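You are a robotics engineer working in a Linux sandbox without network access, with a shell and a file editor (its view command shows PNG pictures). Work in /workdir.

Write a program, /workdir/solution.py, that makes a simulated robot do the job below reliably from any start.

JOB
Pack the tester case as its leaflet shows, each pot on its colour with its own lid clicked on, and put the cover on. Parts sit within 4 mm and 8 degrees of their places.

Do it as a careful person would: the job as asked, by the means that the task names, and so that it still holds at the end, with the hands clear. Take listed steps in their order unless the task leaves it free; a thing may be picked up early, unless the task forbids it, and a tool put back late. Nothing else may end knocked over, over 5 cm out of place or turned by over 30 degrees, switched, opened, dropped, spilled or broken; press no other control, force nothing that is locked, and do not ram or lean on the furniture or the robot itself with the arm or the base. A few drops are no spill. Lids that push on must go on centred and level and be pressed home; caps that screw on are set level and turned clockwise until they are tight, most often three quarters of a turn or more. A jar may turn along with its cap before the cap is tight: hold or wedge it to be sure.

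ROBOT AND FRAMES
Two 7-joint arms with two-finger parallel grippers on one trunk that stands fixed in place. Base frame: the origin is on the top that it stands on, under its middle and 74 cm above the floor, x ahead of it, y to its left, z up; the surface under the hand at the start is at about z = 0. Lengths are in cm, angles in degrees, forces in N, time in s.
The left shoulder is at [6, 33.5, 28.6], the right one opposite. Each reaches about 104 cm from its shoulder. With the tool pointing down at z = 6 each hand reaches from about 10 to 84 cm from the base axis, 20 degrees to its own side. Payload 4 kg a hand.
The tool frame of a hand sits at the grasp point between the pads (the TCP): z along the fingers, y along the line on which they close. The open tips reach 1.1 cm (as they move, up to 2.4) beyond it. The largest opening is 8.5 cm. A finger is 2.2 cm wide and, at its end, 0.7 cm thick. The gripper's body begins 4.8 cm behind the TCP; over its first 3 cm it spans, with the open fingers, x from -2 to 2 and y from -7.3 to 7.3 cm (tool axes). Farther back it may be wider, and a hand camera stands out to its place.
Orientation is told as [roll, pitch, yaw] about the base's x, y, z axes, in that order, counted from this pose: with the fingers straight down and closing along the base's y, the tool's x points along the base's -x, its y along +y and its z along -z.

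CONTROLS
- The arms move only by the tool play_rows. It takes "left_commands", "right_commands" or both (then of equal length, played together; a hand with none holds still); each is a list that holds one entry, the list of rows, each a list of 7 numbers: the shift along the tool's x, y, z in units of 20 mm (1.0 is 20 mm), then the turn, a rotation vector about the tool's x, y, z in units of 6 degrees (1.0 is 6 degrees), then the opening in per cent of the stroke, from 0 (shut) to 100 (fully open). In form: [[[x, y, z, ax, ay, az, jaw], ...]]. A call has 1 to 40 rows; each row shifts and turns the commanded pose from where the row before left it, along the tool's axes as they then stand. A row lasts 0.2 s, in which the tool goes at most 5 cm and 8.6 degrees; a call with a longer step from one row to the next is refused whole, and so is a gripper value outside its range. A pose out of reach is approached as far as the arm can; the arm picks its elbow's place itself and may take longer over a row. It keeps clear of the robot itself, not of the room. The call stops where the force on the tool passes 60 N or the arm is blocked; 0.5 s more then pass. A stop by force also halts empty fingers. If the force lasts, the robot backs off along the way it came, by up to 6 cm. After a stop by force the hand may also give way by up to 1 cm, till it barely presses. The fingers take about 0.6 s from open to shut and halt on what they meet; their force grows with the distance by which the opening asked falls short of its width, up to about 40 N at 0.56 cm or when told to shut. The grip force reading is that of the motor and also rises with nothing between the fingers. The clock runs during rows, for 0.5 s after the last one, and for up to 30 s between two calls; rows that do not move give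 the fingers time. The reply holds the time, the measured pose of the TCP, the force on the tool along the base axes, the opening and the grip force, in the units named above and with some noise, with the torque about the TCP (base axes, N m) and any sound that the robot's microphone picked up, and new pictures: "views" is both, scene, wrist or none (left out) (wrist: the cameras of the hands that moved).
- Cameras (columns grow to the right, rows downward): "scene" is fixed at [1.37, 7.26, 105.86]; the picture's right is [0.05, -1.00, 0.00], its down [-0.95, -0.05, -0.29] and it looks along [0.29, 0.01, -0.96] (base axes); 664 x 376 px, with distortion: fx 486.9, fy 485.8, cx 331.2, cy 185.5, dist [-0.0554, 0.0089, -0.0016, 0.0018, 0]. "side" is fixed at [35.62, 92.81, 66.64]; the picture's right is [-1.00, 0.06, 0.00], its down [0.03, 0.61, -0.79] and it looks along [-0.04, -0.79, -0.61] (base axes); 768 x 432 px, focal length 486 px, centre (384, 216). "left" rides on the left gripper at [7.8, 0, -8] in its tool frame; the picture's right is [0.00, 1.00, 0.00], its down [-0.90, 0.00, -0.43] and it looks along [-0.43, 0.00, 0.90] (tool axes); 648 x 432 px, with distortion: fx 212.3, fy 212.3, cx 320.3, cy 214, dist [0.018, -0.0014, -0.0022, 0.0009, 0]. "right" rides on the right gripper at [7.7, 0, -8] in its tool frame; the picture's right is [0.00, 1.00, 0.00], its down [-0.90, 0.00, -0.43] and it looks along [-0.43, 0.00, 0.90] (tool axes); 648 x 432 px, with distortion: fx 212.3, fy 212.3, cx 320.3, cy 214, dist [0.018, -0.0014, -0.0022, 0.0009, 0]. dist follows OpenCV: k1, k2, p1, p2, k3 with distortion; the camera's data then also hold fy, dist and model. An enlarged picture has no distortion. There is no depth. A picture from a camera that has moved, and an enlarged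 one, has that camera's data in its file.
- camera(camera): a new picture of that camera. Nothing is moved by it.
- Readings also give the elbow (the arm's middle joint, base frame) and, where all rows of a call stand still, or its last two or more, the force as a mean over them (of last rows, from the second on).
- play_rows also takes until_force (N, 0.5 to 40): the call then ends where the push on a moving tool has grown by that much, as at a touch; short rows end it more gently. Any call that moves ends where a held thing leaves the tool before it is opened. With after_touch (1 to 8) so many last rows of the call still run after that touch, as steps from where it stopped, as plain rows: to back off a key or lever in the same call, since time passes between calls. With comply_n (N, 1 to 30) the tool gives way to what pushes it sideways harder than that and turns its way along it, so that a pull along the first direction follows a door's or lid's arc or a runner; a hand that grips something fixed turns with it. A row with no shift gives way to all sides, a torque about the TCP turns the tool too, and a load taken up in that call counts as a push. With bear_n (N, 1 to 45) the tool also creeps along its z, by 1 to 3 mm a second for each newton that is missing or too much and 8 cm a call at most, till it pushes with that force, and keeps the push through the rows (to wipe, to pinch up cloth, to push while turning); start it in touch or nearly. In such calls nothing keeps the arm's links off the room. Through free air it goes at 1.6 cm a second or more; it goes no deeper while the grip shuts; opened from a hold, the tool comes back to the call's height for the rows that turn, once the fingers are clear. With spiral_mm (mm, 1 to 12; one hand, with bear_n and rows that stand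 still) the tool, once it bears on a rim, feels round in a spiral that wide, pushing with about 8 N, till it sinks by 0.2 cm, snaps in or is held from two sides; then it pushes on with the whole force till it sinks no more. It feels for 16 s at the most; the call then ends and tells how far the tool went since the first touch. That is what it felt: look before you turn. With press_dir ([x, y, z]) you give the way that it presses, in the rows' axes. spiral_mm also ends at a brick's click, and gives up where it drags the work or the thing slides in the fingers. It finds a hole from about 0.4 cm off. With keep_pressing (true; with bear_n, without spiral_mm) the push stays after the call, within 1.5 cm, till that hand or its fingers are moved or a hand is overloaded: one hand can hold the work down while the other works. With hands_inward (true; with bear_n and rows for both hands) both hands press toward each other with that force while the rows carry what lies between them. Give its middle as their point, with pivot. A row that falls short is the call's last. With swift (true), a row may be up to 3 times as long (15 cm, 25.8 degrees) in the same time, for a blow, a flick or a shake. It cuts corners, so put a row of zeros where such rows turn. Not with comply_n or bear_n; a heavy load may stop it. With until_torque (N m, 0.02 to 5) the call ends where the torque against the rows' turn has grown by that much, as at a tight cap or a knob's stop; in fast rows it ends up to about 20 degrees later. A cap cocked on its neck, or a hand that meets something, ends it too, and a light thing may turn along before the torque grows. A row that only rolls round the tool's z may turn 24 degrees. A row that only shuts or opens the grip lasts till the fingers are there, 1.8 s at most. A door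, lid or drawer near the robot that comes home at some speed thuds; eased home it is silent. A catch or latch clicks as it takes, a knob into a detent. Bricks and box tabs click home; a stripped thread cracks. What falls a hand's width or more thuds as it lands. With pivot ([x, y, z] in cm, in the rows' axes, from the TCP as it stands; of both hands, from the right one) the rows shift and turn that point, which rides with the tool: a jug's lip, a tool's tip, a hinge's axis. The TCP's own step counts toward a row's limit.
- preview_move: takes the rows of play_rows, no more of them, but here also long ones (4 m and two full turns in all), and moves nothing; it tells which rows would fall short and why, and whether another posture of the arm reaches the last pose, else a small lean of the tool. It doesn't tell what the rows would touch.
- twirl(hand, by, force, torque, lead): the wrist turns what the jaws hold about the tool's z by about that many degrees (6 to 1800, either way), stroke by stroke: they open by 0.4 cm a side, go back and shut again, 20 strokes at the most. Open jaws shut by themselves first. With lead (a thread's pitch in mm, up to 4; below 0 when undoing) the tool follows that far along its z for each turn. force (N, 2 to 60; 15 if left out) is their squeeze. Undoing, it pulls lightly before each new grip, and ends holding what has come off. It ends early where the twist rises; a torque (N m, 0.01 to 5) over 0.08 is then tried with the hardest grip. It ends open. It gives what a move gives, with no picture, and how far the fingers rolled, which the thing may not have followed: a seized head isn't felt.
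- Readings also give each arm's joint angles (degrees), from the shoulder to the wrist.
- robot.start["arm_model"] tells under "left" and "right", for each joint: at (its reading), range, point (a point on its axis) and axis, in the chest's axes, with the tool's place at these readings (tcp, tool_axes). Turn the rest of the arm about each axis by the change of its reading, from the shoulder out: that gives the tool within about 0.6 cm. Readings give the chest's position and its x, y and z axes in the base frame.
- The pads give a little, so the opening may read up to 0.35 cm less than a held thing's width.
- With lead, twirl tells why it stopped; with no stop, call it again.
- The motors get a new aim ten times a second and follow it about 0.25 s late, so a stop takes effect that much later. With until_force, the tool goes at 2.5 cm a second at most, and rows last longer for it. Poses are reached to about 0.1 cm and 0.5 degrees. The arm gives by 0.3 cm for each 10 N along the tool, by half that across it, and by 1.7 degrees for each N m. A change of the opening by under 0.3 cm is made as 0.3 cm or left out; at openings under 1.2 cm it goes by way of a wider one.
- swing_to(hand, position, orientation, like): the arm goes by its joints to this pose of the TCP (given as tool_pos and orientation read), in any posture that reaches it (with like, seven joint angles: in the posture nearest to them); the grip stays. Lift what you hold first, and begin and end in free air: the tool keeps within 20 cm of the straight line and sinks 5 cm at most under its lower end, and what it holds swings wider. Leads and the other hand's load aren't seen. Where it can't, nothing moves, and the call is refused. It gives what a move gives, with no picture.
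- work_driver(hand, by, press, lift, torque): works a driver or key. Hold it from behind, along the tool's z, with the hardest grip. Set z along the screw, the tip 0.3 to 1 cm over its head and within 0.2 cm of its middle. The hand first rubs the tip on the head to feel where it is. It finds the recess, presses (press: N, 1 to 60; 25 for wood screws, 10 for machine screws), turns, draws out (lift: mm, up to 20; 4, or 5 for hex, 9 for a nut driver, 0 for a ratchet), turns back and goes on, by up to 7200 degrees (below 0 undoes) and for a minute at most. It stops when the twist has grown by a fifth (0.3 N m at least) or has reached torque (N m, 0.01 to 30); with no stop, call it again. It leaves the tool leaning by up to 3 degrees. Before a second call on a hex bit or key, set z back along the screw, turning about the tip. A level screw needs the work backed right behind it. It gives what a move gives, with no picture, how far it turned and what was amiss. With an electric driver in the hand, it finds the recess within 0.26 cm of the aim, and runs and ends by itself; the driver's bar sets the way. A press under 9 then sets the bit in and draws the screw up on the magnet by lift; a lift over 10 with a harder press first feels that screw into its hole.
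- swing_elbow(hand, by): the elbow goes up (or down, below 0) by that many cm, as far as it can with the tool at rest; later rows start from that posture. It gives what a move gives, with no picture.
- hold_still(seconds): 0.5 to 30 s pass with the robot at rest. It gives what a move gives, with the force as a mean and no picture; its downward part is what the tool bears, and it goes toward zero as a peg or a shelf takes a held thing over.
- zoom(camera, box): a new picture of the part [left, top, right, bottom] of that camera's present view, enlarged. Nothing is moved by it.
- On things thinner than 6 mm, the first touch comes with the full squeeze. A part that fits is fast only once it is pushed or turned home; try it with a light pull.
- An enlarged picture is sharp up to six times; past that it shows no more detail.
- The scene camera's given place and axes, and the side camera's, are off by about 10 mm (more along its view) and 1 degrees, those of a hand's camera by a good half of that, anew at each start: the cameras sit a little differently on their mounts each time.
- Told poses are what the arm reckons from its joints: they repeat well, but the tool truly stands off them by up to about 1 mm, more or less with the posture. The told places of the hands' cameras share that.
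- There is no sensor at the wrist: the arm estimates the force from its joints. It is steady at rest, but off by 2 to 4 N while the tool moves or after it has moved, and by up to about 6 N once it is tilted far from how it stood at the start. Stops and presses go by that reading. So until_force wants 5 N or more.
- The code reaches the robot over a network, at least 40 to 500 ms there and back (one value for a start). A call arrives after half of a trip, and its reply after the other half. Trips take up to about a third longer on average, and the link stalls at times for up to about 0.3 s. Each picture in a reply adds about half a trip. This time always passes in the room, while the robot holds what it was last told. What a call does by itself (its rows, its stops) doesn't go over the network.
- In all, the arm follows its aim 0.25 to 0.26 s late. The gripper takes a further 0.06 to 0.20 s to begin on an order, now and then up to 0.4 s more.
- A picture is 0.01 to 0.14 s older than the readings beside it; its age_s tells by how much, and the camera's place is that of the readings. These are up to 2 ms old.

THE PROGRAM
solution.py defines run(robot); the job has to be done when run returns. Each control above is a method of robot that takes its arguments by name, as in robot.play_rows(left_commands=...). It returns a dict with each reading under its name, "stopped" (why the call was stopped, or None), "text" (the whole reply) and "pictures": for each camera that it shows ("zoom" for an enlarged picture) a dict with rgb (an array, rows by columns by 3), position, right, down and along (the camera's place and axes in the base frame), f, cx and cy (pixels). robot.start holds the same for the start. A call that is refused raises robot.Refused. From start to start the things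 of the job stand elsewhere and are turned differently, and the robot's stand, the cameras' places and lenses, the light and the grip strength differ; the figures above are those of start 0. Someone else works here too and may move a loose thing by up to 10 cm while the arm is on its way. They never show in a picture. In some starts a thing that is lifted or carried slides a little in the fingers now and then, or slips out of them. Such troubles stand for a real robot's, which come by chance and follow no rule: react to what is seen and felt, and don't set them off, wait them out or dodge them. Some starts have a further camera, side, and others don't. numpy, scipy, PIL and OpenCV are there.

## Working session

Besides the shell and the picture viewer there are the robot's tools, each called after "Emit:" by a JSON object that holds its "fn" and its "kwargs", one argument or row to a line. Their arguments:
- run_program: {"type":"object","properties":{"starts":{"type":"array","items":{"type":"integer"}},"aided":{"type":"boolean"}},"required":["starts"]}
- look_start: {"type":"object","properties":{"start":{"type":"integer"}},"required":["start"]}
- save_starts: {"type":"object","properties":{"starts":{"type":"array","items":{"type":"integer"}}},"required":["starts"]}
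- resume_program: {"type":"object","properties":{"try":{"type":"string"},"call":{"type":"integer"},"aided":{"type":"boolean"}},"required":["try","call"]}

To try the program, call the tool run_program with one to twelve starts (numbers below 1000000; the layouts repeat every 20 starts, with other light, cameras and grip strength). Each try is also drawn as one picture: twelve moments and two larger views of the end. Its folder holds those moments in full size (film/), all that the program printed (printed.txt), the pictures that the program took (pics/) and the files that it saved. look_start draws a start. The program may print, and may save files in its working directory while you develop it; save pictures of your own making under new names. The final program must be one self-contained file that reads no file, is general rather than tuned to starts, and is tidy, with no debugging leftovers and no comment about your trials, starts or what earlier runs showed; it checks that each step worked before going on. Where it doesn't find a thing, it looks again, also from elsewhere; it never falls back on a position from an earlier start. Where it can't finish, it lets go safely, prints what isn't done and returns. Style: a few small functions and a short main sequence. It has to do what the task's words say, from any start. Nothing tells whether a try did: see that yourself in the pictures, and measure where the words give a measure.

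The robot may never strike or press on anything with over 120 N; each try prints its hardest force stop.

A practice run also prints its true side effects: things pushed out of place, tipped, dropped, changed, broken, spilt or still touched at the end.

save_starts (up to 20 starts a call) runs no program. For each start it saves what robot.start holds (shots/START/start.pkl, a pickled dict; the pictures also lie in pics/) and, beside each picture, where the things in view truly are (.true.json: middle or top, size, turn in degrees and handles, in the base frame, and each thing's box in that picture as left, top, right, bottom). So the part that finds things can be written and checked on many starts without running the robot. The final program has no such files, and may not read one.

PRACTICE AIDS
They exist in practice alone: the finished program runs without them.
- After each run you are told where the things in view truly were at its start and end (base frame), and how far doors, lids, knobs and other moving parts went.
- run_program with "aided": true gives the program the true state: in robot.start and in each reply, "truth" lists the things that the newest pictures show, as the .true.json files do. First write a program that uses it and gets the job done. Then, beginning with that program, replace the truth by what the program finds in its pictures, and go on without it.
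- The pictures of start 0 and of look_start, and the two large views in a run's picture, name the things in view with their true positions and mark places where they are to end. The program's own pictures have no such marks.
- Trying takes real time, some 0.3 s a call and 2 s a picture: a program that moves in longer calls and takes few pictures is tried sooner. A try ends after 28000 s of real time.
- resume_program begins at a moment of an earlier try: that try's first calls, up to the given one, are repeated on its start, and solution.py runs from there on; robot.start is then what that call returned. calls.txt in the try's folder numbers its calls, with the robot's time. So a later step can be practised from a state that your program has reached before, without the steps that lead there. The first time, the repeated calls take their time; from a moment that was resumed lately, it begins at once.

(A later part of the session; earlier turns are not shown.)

Emit:
{"fn": "run_program", "kwargs": {
  "starts": [58,59,36,28,30,29],
  "aided": true
}}

```text
start 58: the program ran to its end; ended at 1009 s after 437 calls; force stops 0; side effects: none; picture: runs/018_start58/film.png
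truly, at the start (base frame, cm): red tester middle [18.7, -41.6, 2.9], turned -116.0 degrees; orange tester middle [-2.7, -21.9, 2.0], turned 150.0 degrees; yellow tester middle [27.4, -28.4, 2.9], turned 78.0 degrees; green tester middle [-1.1, -11.1, 2.0], turned 25.0 degrees; blue tester middle [29.0, -20.2, 2.9], turned -160.0 degrees; purple tester middle [8.3, -9.9, 2.0], turned -76.0 degrees; mini roller middle [45.1, 0.7, 3.4], turned -125.0 degrees; mini brush middle [41.3, 15.6, 1.5], turned 94.0 degrees; mini roller middle [34.6, 16.7, 3.4], turned -64.0 degrees; mini brush middle [46.5, 16.4, 1.5], turned 96.0 degrees; swatch book middle [43.3, 38.0, 1.6], turned -78.0 degrees; case cover middle [26.9, 35.9, 5.0], turned -92.0 degrees; red lid middle [37.0, -31.4, 1.5], turned 119.0 degrees; orange lid middle [43.7, -34.7, 1.5], turned -90.0 degrees; yellow lid middle [42.8, -15.3, 1.5], turned 60.0 degrees; green lid middle [38.1, -42.0, 1.5], turned -137.0 degrees
truly, at the end (base frame, cm): red tester middle [33.6, 8.6, 3.9], turned 107.0 degrees; orange tester middle [33.6, 3.2, 3.9], turned -86.0 degrees; yellow tester middle [33.6, -2.2, 3.9], turned -14.0 degrees; green tester middle [28.2, 8.6, 3.9], turned -6.0 degrees; blue tester middle [28.1, 3.2, 3.9], turned -147.0 degrees; purple tester middle [28.2, -2.2, 3.9], turned 91.0 degrees; mini roller middle [33.6, -7.9, 4.4], turned -139.0 degrees; mini brush middle [19.1, 5.9, 3.9], turned -90.0 degrees; mini roller middle [28.2, -7.9, 4.4], turned -96.0 degrees; mini brush middle [19.1, -5.0, 3.9], turned -89.0 degrees; swatch book middle [23.2, 0.5, 4.0], turned -90.0 degrees; case cover middle [26.8, 0.4, 6.0], turned 90.0 degrees; red lid middle [33.6, 8.6, 5.7], turned -145.0 degrees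; orange lid middle [33.6, 3.2, 5.7], turned -86.0 degrees; yellow lid middle [33.6, -2.2, 5.7], turned -50.0 degrees; green lid middle [28.2, 8.6, 5.7], turned -69.0 degrees
The case is packed and covered.

start 59: the program ran to its end; ended at 910 s after 436 calls; force stops 0; side effects: none; picture: runs/018_start59/film.png
truly, at the start (base frame, cm): red tester middle [6.6, -22.5, 2.0], turned 99.0 degrees; orange tester middle [26.0, -10.4, 2.9], turned 93.0 degrees; yellow tester middle [28.9, -31.8, 1.8], turned -7.0 degrees; green tester middle [14.5, -6.8, 2.0], turned -6.0 degrees; blue tester middle [35.7, -2.9, 2.9], turned -176.0 degrees; purple tester middle [19.0, -17.8, 2.4], turned -158.0 degrees; mini roller middle [50.4, 11.5, 3.4], turned -153.0 degrees; mini brush middle [45.7, 26.8, 1.5], turned -88.0 degrees; mini roller middle [49.4, 18.7, 3.4], turned -109.0 degrees; mini brush middle [50.7, 26.8, 1.5], turned -93.0 degrees; swatch book middle [48.2, 45.3, 1.6], turned -93.0 degrees; case cover middle [31.5, 49.0, 5.0], turned 171.0 degrees; red lid middle [43.5, -28.0, 1.2], turned 150.0 degrees; orange lid middle [39.9, -21.5, 1.5], turned 82.0 degrees; yellow lid middle [46.8, 4.7, 1.5], turned -30.0 degrees; green lid middle [51.3, -26.1, 1.5], turned -110.0 degrees
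truly, at the end (base frame, cm): red tester middle [38.6, 23.7, 3.9], turned -117.0 degrees; orange tester middle [38.6, 18.3, 3.9], turned 80.0 degrees; yellow tester middle [38.6, 12.9, 3.9], turned 109.0 degrees; green tester middle [33.2, 23.7, 3.9], turned 106.0 degrees; blue tester middle [33.2, 18.3, 3.9], turned -55.0 degrees; purple tester middle [33.2, 12.9, 3.9], turned 41.0 degrees; mini roller middle [38.7, 7.2, 4.4], turned -165.0 degrees; mini brush middle [24.2, 20.7, 4.1], turned -89.0 degrees; mini roller middle [33.3, 7.2, 4.4], turned -134.0 degrees; mini brush middle [24.2, 9.8, 3.9], turned -90.0 degrees; swatch book middle [28.2, 15.4, 4.0], turned -90.0 degrees; case cover middle [31.9, 15.4, 6.0], turned 90.0 degrees; red lid middle [38.6, 23.7, 5.7], turned -90.0 degrees; orange lid middle [38.6, 18.3, 5.7], turned 143.0 degrees; yellow lid middle [38.6, 12.9, 5.7], turned -165.0 degrees; green lid middle [33.2, 23.7, 5.7], turned -98.0 degrees
The case is packed and covered.

start 36: the program ran to its end; ended at 590 s after 278 calls; force stops 0; side effects: none; picture: runs/018_start36/film.png
truly, at the start (base frame, cm): red tester middle [32.7, -21.7, 2.9], turned -72.0 degrees; orange tester middle [15.2, 4.8, 2.0], turned 163.0 degrees; yellow tester middle [26.9, -36.6, 2.9], turned 49.0 degrees; green tester middle [3.1, -14.0, 2.0], turned 73.0 degrees; blue tester middle [32.7, -13.7, 2.9], turned -81.0 degrees; purple tester middle [13.3, -14.4, 2.0], turned -66.0 degrees; mini roller middle [51.4, 1.6, 3.4], turned -70.0 degrees; mini brush middle [45.7, 16.8, 1.5], turned -88.0 degrees; mini roller middle [50.6, 9.9, 3.4], turned 125.0 degrees; mini brush middle [50.2, 18.9, 1.5], turned 89.0 degrees;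 swatch book middle [48.2, 40.5, 1.6], turned 60.0 degrees; case cover middle [27.8, 37.4, 5.0], turned 68.0 degrees; red lid middle [41.2, -36.2, 1.5], turned 102.0 degrees; orange lid middle [46.6, -28.4, 1.5], turned 80.0 degrees; yellow lid middle [44.9, -11.2, 1.5], turned -18.0 degrees; green lid middle [40.4, -19.2, 1.5], turned -2.0 degrees
truly, at the end (base frame, cm): red tester middle [38.6, 13.6, 3.9], turned 161.0 degrees; orange tester middle [38.6, 8.2, 3.9], turned 146.0 degrees; yellow tester middle [38.6, 2.8, 3.9], turned -20.0 degrees; green tester middle [33.1, 13.5, 3.9], turned -51.0 degrees; blue tester middle [33.1, 8.1, 3.9], turned -68.0 degrees; purple tester middle [33.2, 2.8, 3.9], turned 116.0 degrees; mini roller middle [51.4, 1.6, 3.4], turned -70.0 degrees; mini brush middle [45.7, 16.8, 1.5], turned -88.0 degrees; mini roller middle [50.6, 9.9, 3.4], turned 125.0 degrees; mini brush middle [50.2, 18.9, 1.5], turned 89.0 degrees; swatch book middle [48.2, 40.5, 1.6], turned 60.0 degrees; case cover middle [27.8, 37.4, 5.0], turned 68.0 degrees; red lid middle [38.6, 13.6, 5.7], turned 33.0 degrees; orange lid middle [38.6, 8.2, 5.7], turned 85.0 degrees; yellow lid middle [38.6, 2.8, 5.7], turned -117.0 degrees; green lid middle [35.8, 10.9, 3.9], turned -46.0 degrees
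green lid: stopped (right hand): the held thing left the tool; the commanded pose is now the measured one
green lid: no grip gets at it
green lid: no grip gets at it
green lid: no grip gets at it
green lid: no grip gets at it
green lid: no grip gets at it
green lid: no grip gets at it
green lid: no grip gets at it
Not done: green lid, blue lid, purple lid, roller, roller, swatch book, brush, brush, cover

start 28: the program ran to its end; ended at 1037 s after 444 calls; force stops 0; side effects: none; picture: runs/018_start28/film.png
truly, at the start (base frame, cm): red tester middle [32.7, -16.7, 2.9], turned -72.0 degrees; orange tester middle [16.2, 12.0, 2.0], turned 156.0 degrees; yellow tester middle [27.1, -13.8, 2.9], turned -6.0 degrees; green tester middle [9.0, -4.7, 2.0], turned 45.0 degrees; blue tester middle [34.4, -9.2, 2.9], turned 148.0 degrees; purple tester middle [13.7, -20.5, 2.0], turned -22.0 degrees; mini roller middle [49.9, 9.0, 3.4], turned -157.0 degrees; mini brush middle [45.7, 21.8, 1.5], turned -88.0 degrees; mini roller middle [50.5, 15.6, 3.4], turned 41.0 degrees; mini brush middle [50.8, 25.7, 1.5], turned 88.0 degrees; swatch book middle [45.1, 42.1, 1.6], turned 84.0 degrees; case cover middle [31.7, 39.3, 5.0], turned -90.0 degrees; red lid middle [50.7, -30.7, 1.5], turned 44.0 degrees; orange lid middle [33.8, -33.6, 1.1], turned 52.0 degrees; yellow lid middle [46.4, -4.6, 1.5], turned -1.0 degrees; green lid middle [42.5, -20.2, 1.5], turned -145.0 degrees
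truly, at the end (base frame, cm): red tester middle [38.5, 18.5, 3.9], turned 160.0 degrees; orange tester middle [38.5, 13.1, 3.9], turned 124.0 degrees; yellow tester middle [38.4, 7.7, 3.9], turned -128.0 degrees; green tester middle [33.1, 18.6, 3.9], turned -73.0 degrees; blue tester middle [33.1, 13.1, 3.9], turned 149.0 degrees; purple tester middle [33.0, 7.8, 3.9], turned 145.0 degrees; mini roller middle [32.9, 2.0, 4.4], turned 174.0 degrees; mini brush middle [24.0, 15.9, 3.9], turned -91.0 degrees; mini roller middle [38.3, 1.9, 4.4], turned 31.0 degrees; mini brush middle [23.7, 5.0, 3.9], turned -91.0 degrees; swatch book middle [28.0, 10.4, 4.0], turned -91.0 degrees; case cover middle [31.6, 10.4, 6.0], turned 89.0 degrees; red lid middle [38.5, 18.5, 5.7], turned 123.0 degrees; orange lid middle [38.5, 13.1, 5.7], turned 26.0 degrees; yellow lid middle [38.4, 7.7, 5.7], turned -115.0 degrees; green lid middle [33.1, 18.6, 5.7], turned 160.0 degrees
green lid: the fingers did not close on it
The case is packed and covered.

start 30: the program ran to its end; ended at 787 s after 404 calls; force stops 0; side effects: none; picture: runs/018_start30/film.png
truly, at the start (base frame, cm): red tester middle [32.7, -21.7, 2.9], turned -72.0 degrees; orange tester middle [9.2, 4.5, 2.0], turned -26.0 degrees; yellow tester middle [25.7, -34.3, 2.9], turned 73.0 degrees; green tester middle [13.6, -15.1, 2.0], turned -55.0 degrees; blue tester middle [32.0, -9.9, 2.9], turned 91.0 degrees; purple tester middle [27.0, -27.9, 2.9], turned 28.0 degrees; mini roller middle [48.2, 3.3, 3.4], turned -90.0 degrees; mini brush middle [43.6, 20.9, 1.5], turned -3.0 degrees; mini roller middle [35.5, 23.6, 3.4], turned 98.0 degrees; mini brush middle [50.8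, 11.5, 1.5], turned 72.0 degrees; swatch book middle [48.2, 35.3, 1.6], turned -93.0 degrees; case cover middle [29.1, 38.7, 5.0], turned -12.0 degrees; red lid middle [38.0, -32.8, 1.5], turned 158.0 degrees; orange lid middle [50.4, -31.4, 1.5], turned 5.0 degrees; yellow lid middle [49.6, -11.1, 1.5], turned 5.0 degrees; green lid middle [39.3, -25.7, 1.5], turned -173.0 degrees
truly, at the end (base frame, cm): red tester middle [38.6, 13.6, 3.9], turned 148.0 degrees; orange tester middle [38.6, 8.2, 3.9], turned -168.0 degrees; yellow tester middle [38.6, 2.8, 3.9], turned -38.0 degrees; green tester middle [33.1, 13.6, 3.9], turned 23.0 degrees; blue tester middle [33.2, 8.2, 3.9], turned 41.0 degrees; purple tester middle [33.2, 2.8, 3.9], turned -157.0 degrees; mini roller middle [33.2, -2.9, 4.4], turned -119.0 degrees; mini brush middle [24.2, -0.2, 3.9], turned -90.0 degrees; mini roller middle [38.6, -2.9, 4.4], turned 136.0 degrees; mini brush middle [24.1, 10.8, 3.9], turned -90.0 degrees; swatch book middle [28.1, 5.4, 4.0], turned -90.0 degrees; case cover middle [31.8, 5.3, 6.0], turned -90.0 degrees; red lid middle [38.6, 13.6, 5.7], turned -44.0 degrees; orange lid middle [38.6, 8.2, 5.7], turned 39.0 degrees; yellow lid middle [38.6, 2.8, 5.7], turned -99.0 degrees; green lid middle [33.1, 13.6, 5.7], turned 17.0 degrees
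The case is packed and covered.

start 29: the program ran to its end; ended at 946 s after 426 calls; force stops 0; side effects: none; picture: runs/018_start29/film.png
truly, at the start (base frame, cm): red tester middle [32.6, -18.2, 2.9], turned 48.0 degrees; orange tester middle [19.0, -9.0, 2.4], turned -68.0 degrees; yellow tester middle [30.8, -25.0, 2.9], turned -58.0 degrees; green tester middle [16.2, 8.5, 2.0], turned 51.0 degrees; blue tester middle [48.8, 18.4, 2.9], turned -21.0 degrees; purple tester middle [23.7, -15.6, 2.9], turned -153.0 degrees; mini roller middle [51.3, 36.8, 3.4], turned 144.0 degrees; mini brush middle [33.7, -3.0, 1.5], turned 79.0 degrees; mini roller middle [48.2, 6.3, 3.4], turned -90.0 degrees; mini brush middle [50.7, 26.8, 1.5], turned -93.0 degrees; swatch book middle [50.2, 51.4, 1.6], turned -79.0 degrees; case cover middle [30.6, 45.5, 5.0], turned 103.0 degrees; red lid middle [39.6, -17.3, 1.5], turned 134.0 degrees; orange lid middle [51.0, -25.9, 1.5], turned -56.0 degrees; yellow lid middle [49.9, -5.1, 1.5], turned 70.0 degrees; green lid middle [42.5, -9.6, 1.5], turned -81.0 degrees
truly, at the end (base frame, cm): red tester middle [38.6, 23.6, 3.9], turned -137.0 degrees; orange tester middle [38.5, 18.1, 3.9], turned -102.0 degrees; yellow tester middle [38.5, 12.8, 3.9], turned 97.0 degrees; green tester middle [33.2, 23.6, 3.9], turned 112.0 degrees; blue tester middle [33.1, 18.2, 3.9], turned -22.0 degrees; purple tester middle [33.1, 12.9, 3.9], turned 123.0 degrees; mini roller middle [33.0, 7.1, 4.4], turned 93.0 degrees; mini brush middle [23.8, 10.1, 3.9], turned -91.0 degrees; mini roller middle [38.4, 7.0, 4.4], turned -106.0 degrees; mini brush middle [24.0, 21.0, 3.9], turned -91.0 degrees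; swatch book middle [28.0, 15.5, 4.0], turned -90.0 degrees; case cover middle [31.7, 15.4, 6.0], turned 89.0 degrees; red lid middle [38.6, 23.6, 5.7], turned 115.0 degrees; orange lid middle [38.5, 18.1, 5.7], turned 11.0 degrees; yellow lid middle [38.5, 12.8, 5.7], turned -66.0 degrees; green lid middle [33.2, 23.6, 5.8], turned -6.0 degrees
red pot: the fingers did not close on it
The case is packed and covered.
```

```bash
cd /workdir; sed -n '/PART green lid 0/,/PART green lid 3/p' runs/018_start36/log.txt | cut -c1-180; echo; sed -n '/PART brush 0/,$p' runs/018_start59/log.txt | grep -E "^PART|proud|check|spiral|sight" | cut -c1-190; echo; sed -n '/PART green lid 0/,/PART blue lid/p' runs/018_start29/log.txt | cut -c1-180 | tail -16; grep -c REFUSED runs/018*/log.txt; grep -h "pressed" runs/01[78]*/log.txt | awk '{print $4}' | sort | uniq -c
```

```text
PART green lid 0 [  40.41  -19.29    1.51   -0.     -0.   -132.05]
  [230] 472.9 swing r n=0  [40.4, -19.27, 13.44] [-0.1, 0.0, -42.2] F [-2.0, 1.7, 1.3] gap 0.0  
  [231] 473.9 play_ r n=2  [40.4, -19.35, 12.71] [-0.2, 0.1, -41.7] F [-3.5, 0.3, 1.6] gap 6.85  
  view 72 green lid f=466
   found green lid 1.86 [ 40.32 -19.31   1.52] tilt 0.0 moved 0.09 TRUE-err [-0.08 -0.11  0.02] tilt 0/0
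   look 0.2s missing []
  [233] 476.1 play_ r n=2  [40.32, -19.34, 12.69] [0.1, -0.2, -36.4] F [-1.6, 0.7, -0.3] gap 5.24  
  [234] 480.2 play_ r n=7 {'until_force': 8} [40.33, -19.29, 3.74] [0.0, -0.2, -36.4] F [-3.4, 0.2, 0.7] gap 5.24  
  [235] 481.9 play_ r n=1  [40.33, -19.28, 3.74] [0.0, -0.2, -36.4] F [-3.4, 0.2, 0.7] gap 3.81  
  [236] 483.1 play_ r n=3  [40.32, -19.31, 10.61] [0.0, -0.2, -36.4] F [-2.3, 0.6, -0.2] gap 3.81  
  [237] 485.6 swing r n=0  [33.17, 13.3, 10.62] [-0.2, -0.1, 30.4] F [-1.9, 0.5, -0.2] gap 0.0 stopped (right hand): the held thing left the tool; the commanded pose is now the mea
TROUBLE stopped (right hand): the held thing left the tool; the commanded pose is now the measured one
  [238] 486.7 play_ r n=1  [33.19, 13.27, 10.63] [-0.1, -0.1, 30.4] F [-2.0, 0.5, -0.3] gap 0.59  
  [239] 488.1 play_ r n=4  [33.25, 13.24, 19.69] [-0.1, -0.1, 30.4] F [-2.7, 0.3, 0.6] gap 0.59  
PART green lid 1 None
  [240] 495.5 swing r n=0  [45.13, -38.74, 30.0] [0.0, 0.0, -179.8] F [-1.9, 0.6, 0.3] gap 0.59  
  [241] 496.5 play_ r n=2  [45.15, -38.83, 29.99] [0.0, 0.0, 179.7] F [-1.5, 1.8, -0.4] gap 0.59  
  [242] 501.0 swing l n=0  [31.07, 13.15, 19.4] [0.0, 0.0, 179.9] F [2.4, -0.1, -4.1] gap 4.09  
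  [243] 502.0 play_ l n=2  [31.08, 13.16, 19.4] [0.0, -0.1, 179.9] F [2.2, 0.0, -4.2] gap 8.49  
  view 73 green lid f=212
  view 74 green lid f=445
   found green lid 1.92 [35.74 10.81  4.21] tilt 3.0 moved 5.49 TRUE-err [-0.06 -0.09  0.31] tilt 3/180
   look 2.8s missing []
TROUBLE no grip gets at it
  [246] 507.7 play_ l n=1  [31.08, 13.16, 19.4] [0.0, -0.1, 179.9] F [2.3, -0.1, -4.2] gap 8.49  
PART green lid 2 None
  [247] 512.4 swing l n=0  [34.91, 12.82, 19.39] [0.1, -0.1, 110.2] F [0.9, 2.8, -0.8] gap 8.49  
  [248] 513.4 play_ l n=2  [34.9, 12.72, 19.38] [0.1, -0.1, 109.7] F [2.8, 3.5, -2.0] gap 8.49  
  view 75 green lid f=212
  view 76 green lid f=280
   found green lid 1.86 [35.73 10.73  4.31] tilt 10.0 moved 0.14 TRUE-err [-0.07 -0.17  0.41] tilt 10/180
   look 3.2s missing []
TROUBLE no grip gets at it
  [251] 519.6 play_ l n=1  [34.9, 12.72, 19.38] [0.1, -0.1, 109.7] F [2.6, 3.7, -1.6] gap 8.49  
PART green lid 3 None

PART brush 0 [ 45.74  26.69   1.51   0.     0.   -88.07]
   sight  [-0.13 -0.    0.12] [ 0. -1.  0.] [ 0.88 64.38  0.59] TRUE-err [-0.07  0.18 -0.13] tilt 1/1
   sight  [-0.01  0.03  0.06] [-0. -0.  0.] [ 0.88 63.95  0.55] TRUE-err [-0.08  0.18 -0.12] tilt 0/1
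   proud 0.04 hold [  0.64   0.05   2.55 179.07   0.51 -17.14] [ 0.88 63.95  0.55] case [31.8  15.49  0.08  0.    0.    0.22] [ 0.83 19.94  1.  ]
   check brush 1.51 0.79 [ -7.67   5.59   3.87   0.62   0.32 -89.83] [-7.73  5.5   3.9 ] [ 0.82 21.39  1.  ]
PART brush 0 [ 50.73  26.79   1.51  -0.    -0.   -92.93]
   sight  [ 0.17  0.04 -0.21] [0. 2. 0.] [ 0.93 54.97  0.41] TRUE-err [0.02 0.04 0.2 ] tilt 3/1
   sight  [ 0.01 -0.02 -0.03] [ 0.  0. -0.] [ 0.92 55.34  0.43] TRUE-err [0.05 0.03 0.24] tilt 0/3
   proud 0.18 hold [  -0.35    0.04    2.01    0.2  -177.75   -0.22] [ 0.92 55.34  0.43] case [31.9  15.43  0.06  0.    0.    0.23] [ 0.77 21.49  1.  ]
   check brush 1.56 0.9 [ -7.7   -5.61   3.91   0.23   0.89 -89.89] [-7.73 -5.5   3.9 ] [ 0.8  23.75  1.  ]
   check red lid 1.66 0.69 [  6.81   8.12   5.81   1.63  -0.04 -74.67] [6.8 8.2 5.7] [ 0.84 68.98  1.  ]
   check orange lid 0.12 0.96 [   6.79    2.79    5.9     1.6     2.82 -166.63] [6.8 2.8 5.7] [ 0.84 68.98  1.  ]
   check yellow lid 1.91 0.95 [  6.78  -2.56   5.91  -1.06  -2.3  -29.02] [ 6.8 -2.6  5.7] [ 0.84 68.98  1.  ]
   check green lid 1.8 0.86 [ 1.42  8.19  5.73  1.35 -1.16 30.03] [1.4 8.2 5.7] [ 0.84 68.98  1.  ]
   check blue lid 1.91 0.95 [ 1.42  2.85  5.74  2.02  2.15 13.48] [1.4 2.8 5.7] [ 0.84 68.98  1.  ]
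   check purple lid 1.79 0.83 [  1.39  -2.56   5.74   0.89   3.95 178.78] [ 1.4 -2.6  5.7] [ 0.84 68.98  1.  ]
   check roller 1.37 0.96 [   6.8    -8.27    4.41    0.16    1.03 -165.04] [ 6.8 -8.3  4.4] [ 0.84 68.98  1.  ]
   check roller 1.29 0.95 [  1.36  -8.28   4.38   0.55  -0.08 134.82] [ 1.4 -8.3  4.4] [ 0.84 68.98  1.  ]
   check swatch book 1.83 0.98 [-3.62 -0.03  4.    0.36 -0.3  89.75] [-3.63  0.    4.  ] [ 0.84 68.98  1.  ]
   check brush 1.45 0.75 [ -7.8    5.4    3.84  -0.29  -0.61 -90.14] [-7.73  5.5   3.9 ] [ 0.84 68.98  1.  ]
   check brush 1.47 0.8 [ -7.7   -5.59   3.79  -0.07  -0.6  -89.79] [-7.73 -5.5   3.9 ] [ 0.84 68.98  1.  ]
PART cover 0 [ 31.53  49.01   5.12   0.21  -0.49 171.34]
   sight  [-0.17 -0.   -0.15] [ 1. -1.  0.] [  0.8  111.53   0.27] TRUE-err [-0.06  0.08 -0.02] tilt 1/1
   sight  [ 0.03  0.02 -0.03] [ 0. -0.  0.] [  0.79 111.61   0.26] TRUE-err [-0.06  0.11  0.07] tilt 0/0
   proud 0.04 hold [ -0.05  -0.01   4.67   0.04 179.23   0.35] [  0.79 111.61   0.26] case [31.82 15.52  0.03  0.    0.    0.08] [ 0.69 39.52  1.  ]
   check cover 1.56 0.8 [ 0.09 -0.02  5.95 -0.28 -0.37 89.89] [0. 0. 6.] [ 0.75 28.72  0.94]

  view 77 green lid f=951
   sight  [ 0.    0.   -0.04] [ 0. -3. -0.] [ 0.86 87.8   0.99] TRUE-err [-0.08  0.06 -0.  ] tilt 3/0
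  [257] 569.0 play_ r n=2 {'until_force': 8} [33.24, 23.53, 9.49] [0.0, 2.4, 30.1] F [0.0, -2.1, 2.8] gap 3.76  
  view 78 green lid f=212
  view 79 green lid f=938
   sight  [-0.   -0.02  0.04] [ 1. -1. -0.] [ 0.87 89.    0.99] TRUE-err [-0.05  0.06  0.  ] tilt 2/2
  [260] 573.4 play_ r n=11 {'until_force': 6} [33.32, 23.52, 8.13] [1.5, 3.8, 30.2] F [0.7, -1.0, 3.9] gap 3.76 stopped in row 11 (right hand): the force on the tool changed by as 
   proud 0.21 hold [ -0.03   0.07   2.19 126.52 125.88   5.96] [ 0.87 89.    0.99] case [31.76 15.36  0.04  0.    0.    0.22] [ 0.8  30.28  1.  ]
  [261] 574.6 play_ r n=1  [33.31, 23.42, 8.03] [1.4, 3.8, 30.2] F [0.0, -0.4, 1.7] gap 4.28  
  [262] 576.1 play_ r n=4  [33.46, 23.43, 17.05] [1.5, 3.7, 30.2] F [0.0, -1.5, 1.0] gap 4.28  
  [263] 577.7 play_ r n=2  [33.05, 23.53, 13.76] [0.1, 0.1, 30.1] F [0.1, -1.3, -1.0] gap 0.0  
  [264] 581.3 play_ r n=10 {'until_force': 6} [33.09, 23.51, 8.8] [0.1, 0.2, 30.0] F [-0.5, -0.9, 3.3] gap 0.0 stopped in row 10 (right hand): the force on the tool changed by as m
  [265] 583.1 play_ r n=6 {'bear_n': 30} [33.15, 23.66, 8.75] [0.3, 0.1, 30.0] F [-4.4, -10.6, 30.1] gap 0.0  
   pressed -0.0 -0.05 1
  [266] 584.4 play_ r n=3  [33.0, 23.48, 13.87] [-0.3, -0.1, 30.1] F [-0.1, -1.3, 0.5] gap 0.0  
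PART blue lid 0 [ 42.34  -3.47   1.51   0.     0.   140.92]
runs/018_start28/log.txt:0
runs/018_start29/log.txt:0
runs/018_start30/log.txt:0
runs/018_start36/log.txt:0
runs/018_start58/log.txt:0
runs/018_start59/log.txt:0
     57 1
```

```bash
cd /workdir && cat build.sh && wc -l src/*.py && cat src/a_*.py src/b_*.py
```

```text
#!/bin/bash
cd /workdir; cat src/[a-w]_*.py > core.py; cat core.py src/dev.py "$@" > solution.py; python -m py_compile solution.py
   89 src/a_geometry.py
  248 src/b_models.py
  181 src/c_vision.py
  132 src/d_arm.py
   76 src/dev.py
  211 src/e_bench.py
  176 src/f_finding.py
  313 src/g_handling.py
   46 src/x_collect.py
 1472 total
"""Packs the tester case in the order of its leaflet and puts the cover on.

Every thing is a small painted 3-D model that is fitted to the pictures of the hand cameras.
Lengths are in cm and angles in degrees; poses are 4 x 4 matrices, singly or in stacks.
"""
import contextlib
import copy
import functools
import itertools

import cv2
import numpy as np
from numpy.linalg import inv, norm
from scipy.optimize import least_squares
from scipy.spatial import ConvexHull
from scipy.spatial.transform import Rotation

RANDOM = np.random.default_rng(0)


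class Trouble(Exception):
    """A step did not work."""


# ---------------------------------------------------------------- poses

def frame(shift=(0, 0, 0), turn=(0, 0, 0)):
    """The pose with this shift and rotation vector."""
    shift, turn = np.broadcast_arrays(np.asarray(shift, float), np.radians(turn))
    pose = np.zeros(shift.shape[:-1] + (4, 4))
    pose[..., :3, :3] = Rotation.from_rotvec(turn.reshape(-1, 3)).as_matrix().reshape(turn.shape + (3,))
    pose[..., :3, 3], pose[..., 3, 3] = shift, 1
    return pose


def from_axes(axes, position):
    return np.vstack([np.column_stack([*axes, position]), [0, 0, 0, 1]])


def turn_of(pose):
    return np.degrees(Rotation.from_matrix(pose[..., :3, :3]).as_rotvec())


def about(axis, angles):
    return frame(turn=np.multiply.outer(angles, np.eye(3)['xyz'.index(axis)]))


def products(first, second):
    """Every pose of one stack times every pose of another."""
    return (first.reshape(-1, 1, 4, 4) @ second.reshape(1, -1, 4, 4)).reshape(-1, 4, 4)


def nudge(pose, change):
    """The pose shifted, and turned on the spot, in the axes of the base."""
    moved = frame(turn=change[..., 3:]) @ pose
    moved[..., :3, 3] = pose[..., :3, 3] + change[..., :3]
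    return moved


def raised(pose, height):
    return frame([0, 0, height]) @ pose


def carry(pose, points):
    return points @ pose[..., :3, :3].swapaxes(-1, -2) + pose[..., None, :3, 3]


def tilt(pose):
    return np.degrees(np.arccos(np.clip(pose[..., 2, 2], -1, 1)))


def apart(first, second):
    """The distance and the angle between two poses."""
    return norm((first - second)[..., :3, 3], axis=-1), norm(turn_of(inv(first) @ second), axis=-1)


def between(start, end):
    """The change that nudges one pose into another."""
    return np.r_[end[:3, 3] - start[:3, 3], turn_of(end @ inv(start))]


def line(start, end, step=4.8, turn=8.3):
    """Poses after start that lead straight to end."""
    change = between(start, end)
    count = int(max(norm(change[:3]) / step, norm(change[3:]) / turn)) + 1
    return nudge(start, np.outer(np.arange(1, count + 1) / count, change))


DOWN = about('y', 180)


# ---------------------------------------------------------------- models

COLOURS = ('red', 'orange', 'yellow', 'green', 'blue', 'purple')
PAINTS = {  # ranges of hue, saturation and brightness after white balance
    'red': ((-14, 17), (.3, 2), (.1, 2)), 'orange': ((15, 35), (.57, 2), (.2, 2)),
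    'yellow': ((36, 64), (.45, 2), (.2, 2)), 'green': ((62, 145), (.2, 2), (.1, 2)),
    'teal': ((135, 198), (.22, 2), (.1, 2)), 'blue': ((203, 250), (.15, 2), (.1, 2)),
    'purple': ((252, 335), (.15, 2), (.1, 2)), 'wood': ((24, 44), (.34, .66), (.25, 2)),
    'cream': ((33, 66), (.14, .42), (.35, 2)), 'white': ((-200, 200), (-1, .4), (.3, 2)),
    'dark': ((-200, 200), (-1, 2), (-1, .55)), 'pale': ((-200, 200), (-1, .32), (-1, 2)),
    'gold': ((37, 66), (.32, 2), (.2, 2))}
COMMON = {'white': .25, 'pale': .25, 'cream': .5}  # paints that count for less where they are met
WOOD_RGB = np.array([185, 148, 100])
BOARD_TOP, FLOOR, FOAM_TOP = .9, 1.9, 3.3
WELLS = [(x, y) for x in (6.8, 1.4) for y in (8.2, 2.8, -2.6)]
ROLLER_WELLS = [(6.8, -8.3), (1.4, -8.3)]
SLOTS = [(-3.63, 0, 1.6, 6.1, 2.5), (-7.73, 5.5, .88, 4.85, 3), (-7.73, -5.5, .88, 4.85, 3)]


def box(x, y, z):
    return np.array(list(itertools.product(x, y, z)), float)


def cylinder(radius, z, at=(0, 0)):
    rim = complex(*at) + radius * np.exp(2j * np.pi * np.arange(16) / 16)
    return np.array([(p.real, p.imag, height) for p in rim for height in z])


def planes(corners):
    return np.unique(ConvexHull(corners).equations.round(4), axis=0)


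def loft(profile, core=(0, 0), at=(0, 0)):
    """A skin round a core rectangle, from rows of radius, height and the paint that follows."""
    rim = np.exp(2j * np.pi * (np.arange(40) + .5) / 40)
    corner = np.sign(rim.real) * core[0] + 1j * np.sign(rim.imag) * core[1]
    rings = np.array([complex(*at) + radius * rim + corner * (radius > 0) for radius, *_ in profile])
    heights = np.array([[row[1]] * len(rim) for row in profile])
    return np.stack([rings.real, rings.imag, heights], -1), [row[2] for row in profile[:-1]]


def block(half, z, radius, top, side, at=(0, 0)):
    """The skin of a box with rounded edges."""
    bend = [(max(radius * np.sin(a), .001), radius * (1 - np.cos(a))) for a in np.radians([0, 30, 60, 90])]
    profile = [(0, z[0], side)] + [(r, z[0] + dz, side) for r, dz in bend]
    profile += [(r, z[1] - dz, top) for r, dz in bend[::-1]] + [(0, z[1])]
    return loft(profile, np.subtract(half, radius), at)


def patch(half, z, paint, at=(0, 0)):
    """The skin of a flat painted rectangle."""
    return loft([(.02, z, 'margin'), (.01, z, paint), (0, z)], half, at)


class Shape:
    """Painted faces with sample dots, the edges between the faces, and convex solids."""

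    def __init__(self, skins, solids, key=None, clear=False, bores=np.zeros((0, 3)), fine=.12):
        self.key, self.clear, self.bores = key, clear, bores
        self.corners, self.solids = np.vstack(solids), [planes(solid) for solid in solids]
        self.radius = norm(self.corners, axis=1).max()
        self.spacing = .1 + self.radius / 40
        quads, paints, sides = [], [], []
        for rings, band_paints in skins:
            ahead = np.roll(rings, -1, 1)
            number = len(paints) + np.arange(rings[1:, :, 0].size).reshape(len(rings) - 1, -1)
            quads.append(np.stack([rings[:-1], ahead[:-1], ahead[1:], rings[1:]], 2).reshape(-1, 4, 3))
            paints += [face for paint in band_paints for face in np.broadcast_to(paint, rings.shape[1])]
            sides += [(face, other, 1) for face, other in zip(number[1:].flat, number[:-1].flat)]
            sides += [(face, other, 3) for face, other in zip(number.flat, np.roll(number, 1, 1).flat)]
        quads, paints = np.concatenate(quads), np.array(paints)
        normals = np.cross(quads[:, 2] - quads[:, 0], quads[:, 3] - quads[:, 1]) / 2
        areas = norm(normals, axis=1) + 1e-12
        self.normals, self.middles = normals / areas[:, None], quads.mean(1)
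        self.ranges = np.array([PAINTS.get(paint, np.zeros((3, 2))) for paint in paints], float)
        self.sample_edges(quads, paints, np.array(sides), fine)
        self.sample_faces(quads, paints, areas)

    def sample_edges(self, quads, paints, sides, fine):
        starts = quads[sides[:, 0], 0]
        runs = quads[sides[:, 0], sides[:, 2]] - starts
        counts = norm(runs, axis=1) / np.clip(norm(runs, axis=1) / 12, fine, self.spacing)
        marks = np.arange(counts.sum())
        edge = np.searchsorted(counts.cumsum()[:-1], marks, 'right')
        self.tangents = runs[edge] / norm(runs[edge], axis=1)[:, None]
        self.edges = starts[edge] + runs[edge] * (1 - (counts.cumsum()[edge] - marks) / counts[edge])[:, None]
        self.between = sides[edge, :2]
        self.border = np.not_equal(*paints[self.between].T)

    def sample_faces(self, quads, paints, areas, count=160):
        kinds = np.unique(np.char.add(paints, np.where(abs(self.normals[:, 2]) > .9, ' end', '')), return_inverse=True)[1]
        share = areas / np.bincount(kinds, areas)[kinds] ** .5 * np.isin(paints, list(PAINTS))
        ends = np.cumsum(share + 1e-12)
        face = np.searchsorted(ends, (np.arange(count) + .5) / count * ends[-1])
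        u, v = RANDOM.random((2, count, 1))
        a, b, c, d = quads[face].swapaxes(0, 1)
        self.dots = (1 - v) * (a + u * (b - a)) + v * (d + u * (c - d))
        self.dot_normals, self.dot_paints, self.dot_ranges = self.normals[face], paints[face], self.ranges[face]
        self.dot_worths = np.array([COMMON.get(paint, 1) for paint in self.dot_paints])

    def outline(self, eye):
        """Which edge samples show as a contour or a change of paint, and which of their two faces show."""
        facing = (((eye - self.middles) * self.normals).sum(1) > 0)[self.between]
        return (facing.sum(1) == 1) | (facing.all(1) & self.border), facing


def case_shape():
    hull = [loft([(.01, z, 'shell'), (0, z)], half)[0][0] for half, z in
            (((10.15, 11.95), BOARD_TOP), ((10.15, 11.95), FLOOR), ((9.5, 11.3), FOAM_TOP), ((0, 0), FOAM_TOP))]
    skins = [(np.array(hull), ['shell'] * 3), loft([(.01, FOAM_TOP, 'dark'), (0, FOAM_TOP)], (9.4, 11.2))]
    bores = np.column_stack([WELLS + ROLLER_WELLS, [1.85] * 6 + [1.55] * 2])
    for (*at, radius), paint in zip(bores, COLOURS + ('base',) * 2):
        skins.append(loft([(radius + .1, FOAM_TOP, 'dark'), (radius, FOAM_TOP, 'dark'), (radius, FLOOR)], at=at))
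        skins.append(loft([(1.6, FLOOR, 'base'), (1.5, FLOOR, paint), (0, FLOOR)], at=at))
    solids = [box((-10.15, 10.15), (-11.95, 11.95), (BOARD_TOP, FLOOR)), box((-9.5, 9.5), (-11.3, 11.3), (FLOOR, FOAM_TOP))]
    for (x, y, wide, long, gap), side in itertools.product(SLOTS, (1, -1)):
        solids.append(box((x - wide - .3, x + wide + .3), (y + side * gap, y + side * (long + .3)), (FOAM_TOP, 3.8)))
    return Shape(skins, solids, 'blue', bores=bores, fine=.5)


def pot_shape(colour):
    label = [colour] * 27 + ['pale'] * 13
    profile = [(0, -2, 'white'), (1.7, -2, 'white'), (1.8, -1.9, 'white'), (1.8, -1.6, colour), (1.8, -1.24, label),
               (1.8, .57, colour), (1.8, .96, 'white'), (1.8, 1.2, 'white'), (1.6, 1.25, 'white'), (1.47, 2, 'white'), (1.05, 2, colour), (0, 2)]
    return Shape([loft(profile)], [cylinder(1.8, (-2, 1.2)), cylinder(1.55, (1.2, 2))], colour)


def lid_shape(colour):
    profile = [(0, -.6), (1.8, -.6), (1.9, -.5), (1.9, .5), (1.8, .6), (0, .6)]
    return Shape([loft([row + (colour,) for row in profile])], [cylinder(1.9, (-.6, .6))], colour)


def roller_shape():
    profile = [(0, -2.5, 'dark'), (.3, -2.5, 'gold'), (.6, -2.5, 'cream'), (1.32, -2.5, 'cream'), (1.5, -2.3, 'cream'),
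               (1.5, 2.3, 'cream'), (1.32, 2.5, 'cream'), (.6, 2.5, 'gold'), (.3, 2.5, 'dark'), (0, 2.5)]
    return Shape([loft(profile)], [cylinder(1.5, (-2.5, 2.5))], 'cream')


def swatch_shape():
    skins = [block((6, 1.5), (-.7, .7), .14, 'card', 'card'), loft([(.01, .7, 'white'), (0, .7)], (1, 1.3), (4.8, 0))]
    skins += [patch((.65, 1.13), .71, colour, (2.94 - 1.5 * k, 0)) for k, colour in enumerate(COLOURS)]
    return Shape(skins, [box(np.linspace(-6, 6, 7), (-1.5, 1.5), (-.7, .7))], 'green')


def brush_shape():
    pieces = [(-1.91, 2.87, .61, .61, .45, 'teal'), (1.77, .81, .81, .61, .15, 'pale'), (3.68, 1.1, .76, .5, .25, 'wood')]
    return Shape([block((long, wide), (-tall, tall), radius, paint, paint, (x, 0)) for x, long, wide, tall, radius, paint in pieces],
                 [box((x - long, x, x + long), (-wide, wide), (-tall, tall)) for x, long, wide, tall, *_ in pieces], 'teal')


def cover_shape():
    skins = [block((11.75, 9.95), (-4.1, 1.8), .01, 'glass', 'glass'), block((4, .79), (1.8, 4.15), .28, 'wood', 'wood'),
             loft([(5, 1.8, 'pale'), (2, 1.8)], (4, .8))]
    solids = [box(np.linspace(-11.75, 11.75, 9), np.linspace(-9.95, 9.95, 7), (-4.1, 1.8)), box((-4, 4), (-.8, .8), (1.8, 4.15))]
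    return Shape(skins, solids, 'wood', clear=True)


def board_shape():
    skins = [block((16.5, 42.5), (0, BOARD_TOP), .01, 'top', 'shade'), loft([(4, 0, 'pale'), (.5, 0)], (16.5, 42.5)),
             loft([(3, BOARD_TOP, 'wood'), (.01, BOARD_TOP)], (13, 39))]
    return Shape(skins, [box((-16.5, 16.5), (-42.5, 42.5), (-1, BOARD_TOP))])


class Thing:
    """A shape and where it is believed to be."""

    def __init__(self, name, shape, pose=None):
        self.name, self.shape, self.pose = name, shape, pose

    def corners(self):
        return carry(self.pose, self.shape.corners)

    def distance(self, points):
        """How far the points are from the thing; below 0 inside it."""
        local = carry(inv(self.pose), points)
        return np.min([(local @ solid[:, :3].T + solid[:, 3]).max(-1) for solid in self.shape.solids], 0)

    def hides(self, eye, points, margin):
        """Which points the thing, grown by a margin, hides from the eye."""
        local, hidden = carry(inv(self.pose), np.vstack([eye, points])), np.zeros(len(points), bool)
        if all(norm(np.cross(local[0], local[1:]), axis=1) > (self.shape.radius + 1) * norm(local[1:] - local[0], axis=1)):
            return hidden
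        for solid in self.shape.solids:
            heights = local @ solid[:, :3].T + solid[:, 3] - margin
            fall = heights[0] - heights[1:] + 1e-9
            crossing = heights[0] / fall
            hidden |= np.where(fall > 0, crossing, 0).max(1) < np.where(fall < 0, crossing, 1).min(1).clip(max=1)
        eye, ends, bores = local[0], local[1:], self.shape.bores
        mouths = ends + (eye - ends) * ((FOAM_TOP - ends[:, 2:]) / (eye[2] - ends[:, 2:])).clip(min=0)
        return hidden & (norm(mouths[:, None, :2] - bores[:, :2], axis=-1) > bores[:, 2] - .05).all(1)


class Part(Thing):
    """A thing to be packed. While a hand or the case holds it, its pose follows that holder."""

    def __init__(self, name, shape, seat, depth, rests, symmetries, width, grips):
        self.seat, self.depth, self.rests, self.symmetries = seat, depth, rests, symmetries
        self.width, self.grips, self.holder, self.last = width, grips, None, None
        self.clicks, self.sure, self.doubt = name.endswith('lid'), 0, .85
        super().__init__(name, shape)

    @property
    def pose(self):
        return self.offset if self.holder is None else self.holder.pose @ self.offset

    @pose.setter
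    def pose(self, pose):
        self.offset = pose if self.holder is None else inv(self.holder.pose) @ pose

    def pass_to(self, holder):
        pose, self.holder = self.pose, holder
        self.pose = pose

    def forget(self):
        self.last, self.holder, self.offset = self.pose, None, None


def grips(width, depths, leans, along=(0,), turns=(0,)):
    """Tool poses that close along a part's y, lean about it, and reach down to these heights of the part."""
    poses = []
    for lowest, lean, x, turn in itertools.product(depths, leans, along, turns):
        sine = np.sin(np.radians(lean))
        corner = np.clip(1.2 * sine, -.7, .7)
        on_pad = frame([corner, 0, -tip_reach(width)])
        poses.append(frame([x, 0, lowest + 1.1 * abs(sine) - corner * sine]) @ about('z', turn) @ about('y', lean) @ DOWN @ on_pad)
    return np.array(poses)


def leaflet():
    """The parts in the order of the leaflet."""
    spin, flat, flip = about('z', np.arange(0, 360, 15)), about('y', [0]), about('x', [0, 180])
    steep, slight = (0, -15, 15, -30, 30, -45, 45, -60, 60), (0, -12, 12, -25, 25)
    across = about('y', [-90, 90, -125, 125]) @ DOWN @ frame([0, 0, .8 - tip_reach(3.3)])
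    parts = [Part(f'{colour} pot', pot_shape(colour), frame([*well, 3.9]), 1.4, about('y', [0, 90, 180]), spin, 3.6,
                  np.vstack([grips(3.6, (-.2,), steep), across])) for colour, well in zip(COLOURS, WELLS)]
    parts += [Part(f'{colour} lid', lid_shape(colour), frame([*well, 5.7]), .8, flat, spin, 3.8,
                   grips(3.8, (-.35, -.1), slight)) for colour, well in zip(COLOURS, WELLS)]
    roller, brush = roller_shape(), brush_shape()
    parts += [Part('roller', roller, frame([*well, 4.4]), 1.4, about('y', [0, 90]), products(spin, flip), 3,
                   np.vstack([grips(3, (-.1,), steep), across[:2]])) for well in ROLLER_WELLS]
    parts += [Part('swatch book', swatch_shape(), frame([*SLOTS[0][:2], 4], [0, 0, 90]), .5, flat, flat, 3,
                   grips(3, (-.35, 0), slight, (0, -1, 1), (0, 180)))]
    parts += [Part('brush', brush, frame([*slot[:2], 3.9], [0, 0, -90]), .5, flat, flip, 1.2,
                   grips(1.2, (-.35, -.2), slight, (-.5, -1.5), (0, 180))) for slot in SLOTS[1:]]
    return parts + [Part('cover', cover_shape(), frame([0, 0, 6], [0, 0, 90]), 1.4, flat, about('z', [0, 180]), 1.6,
                         grips(1.6, (2.3,), steep[:7]))]
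```

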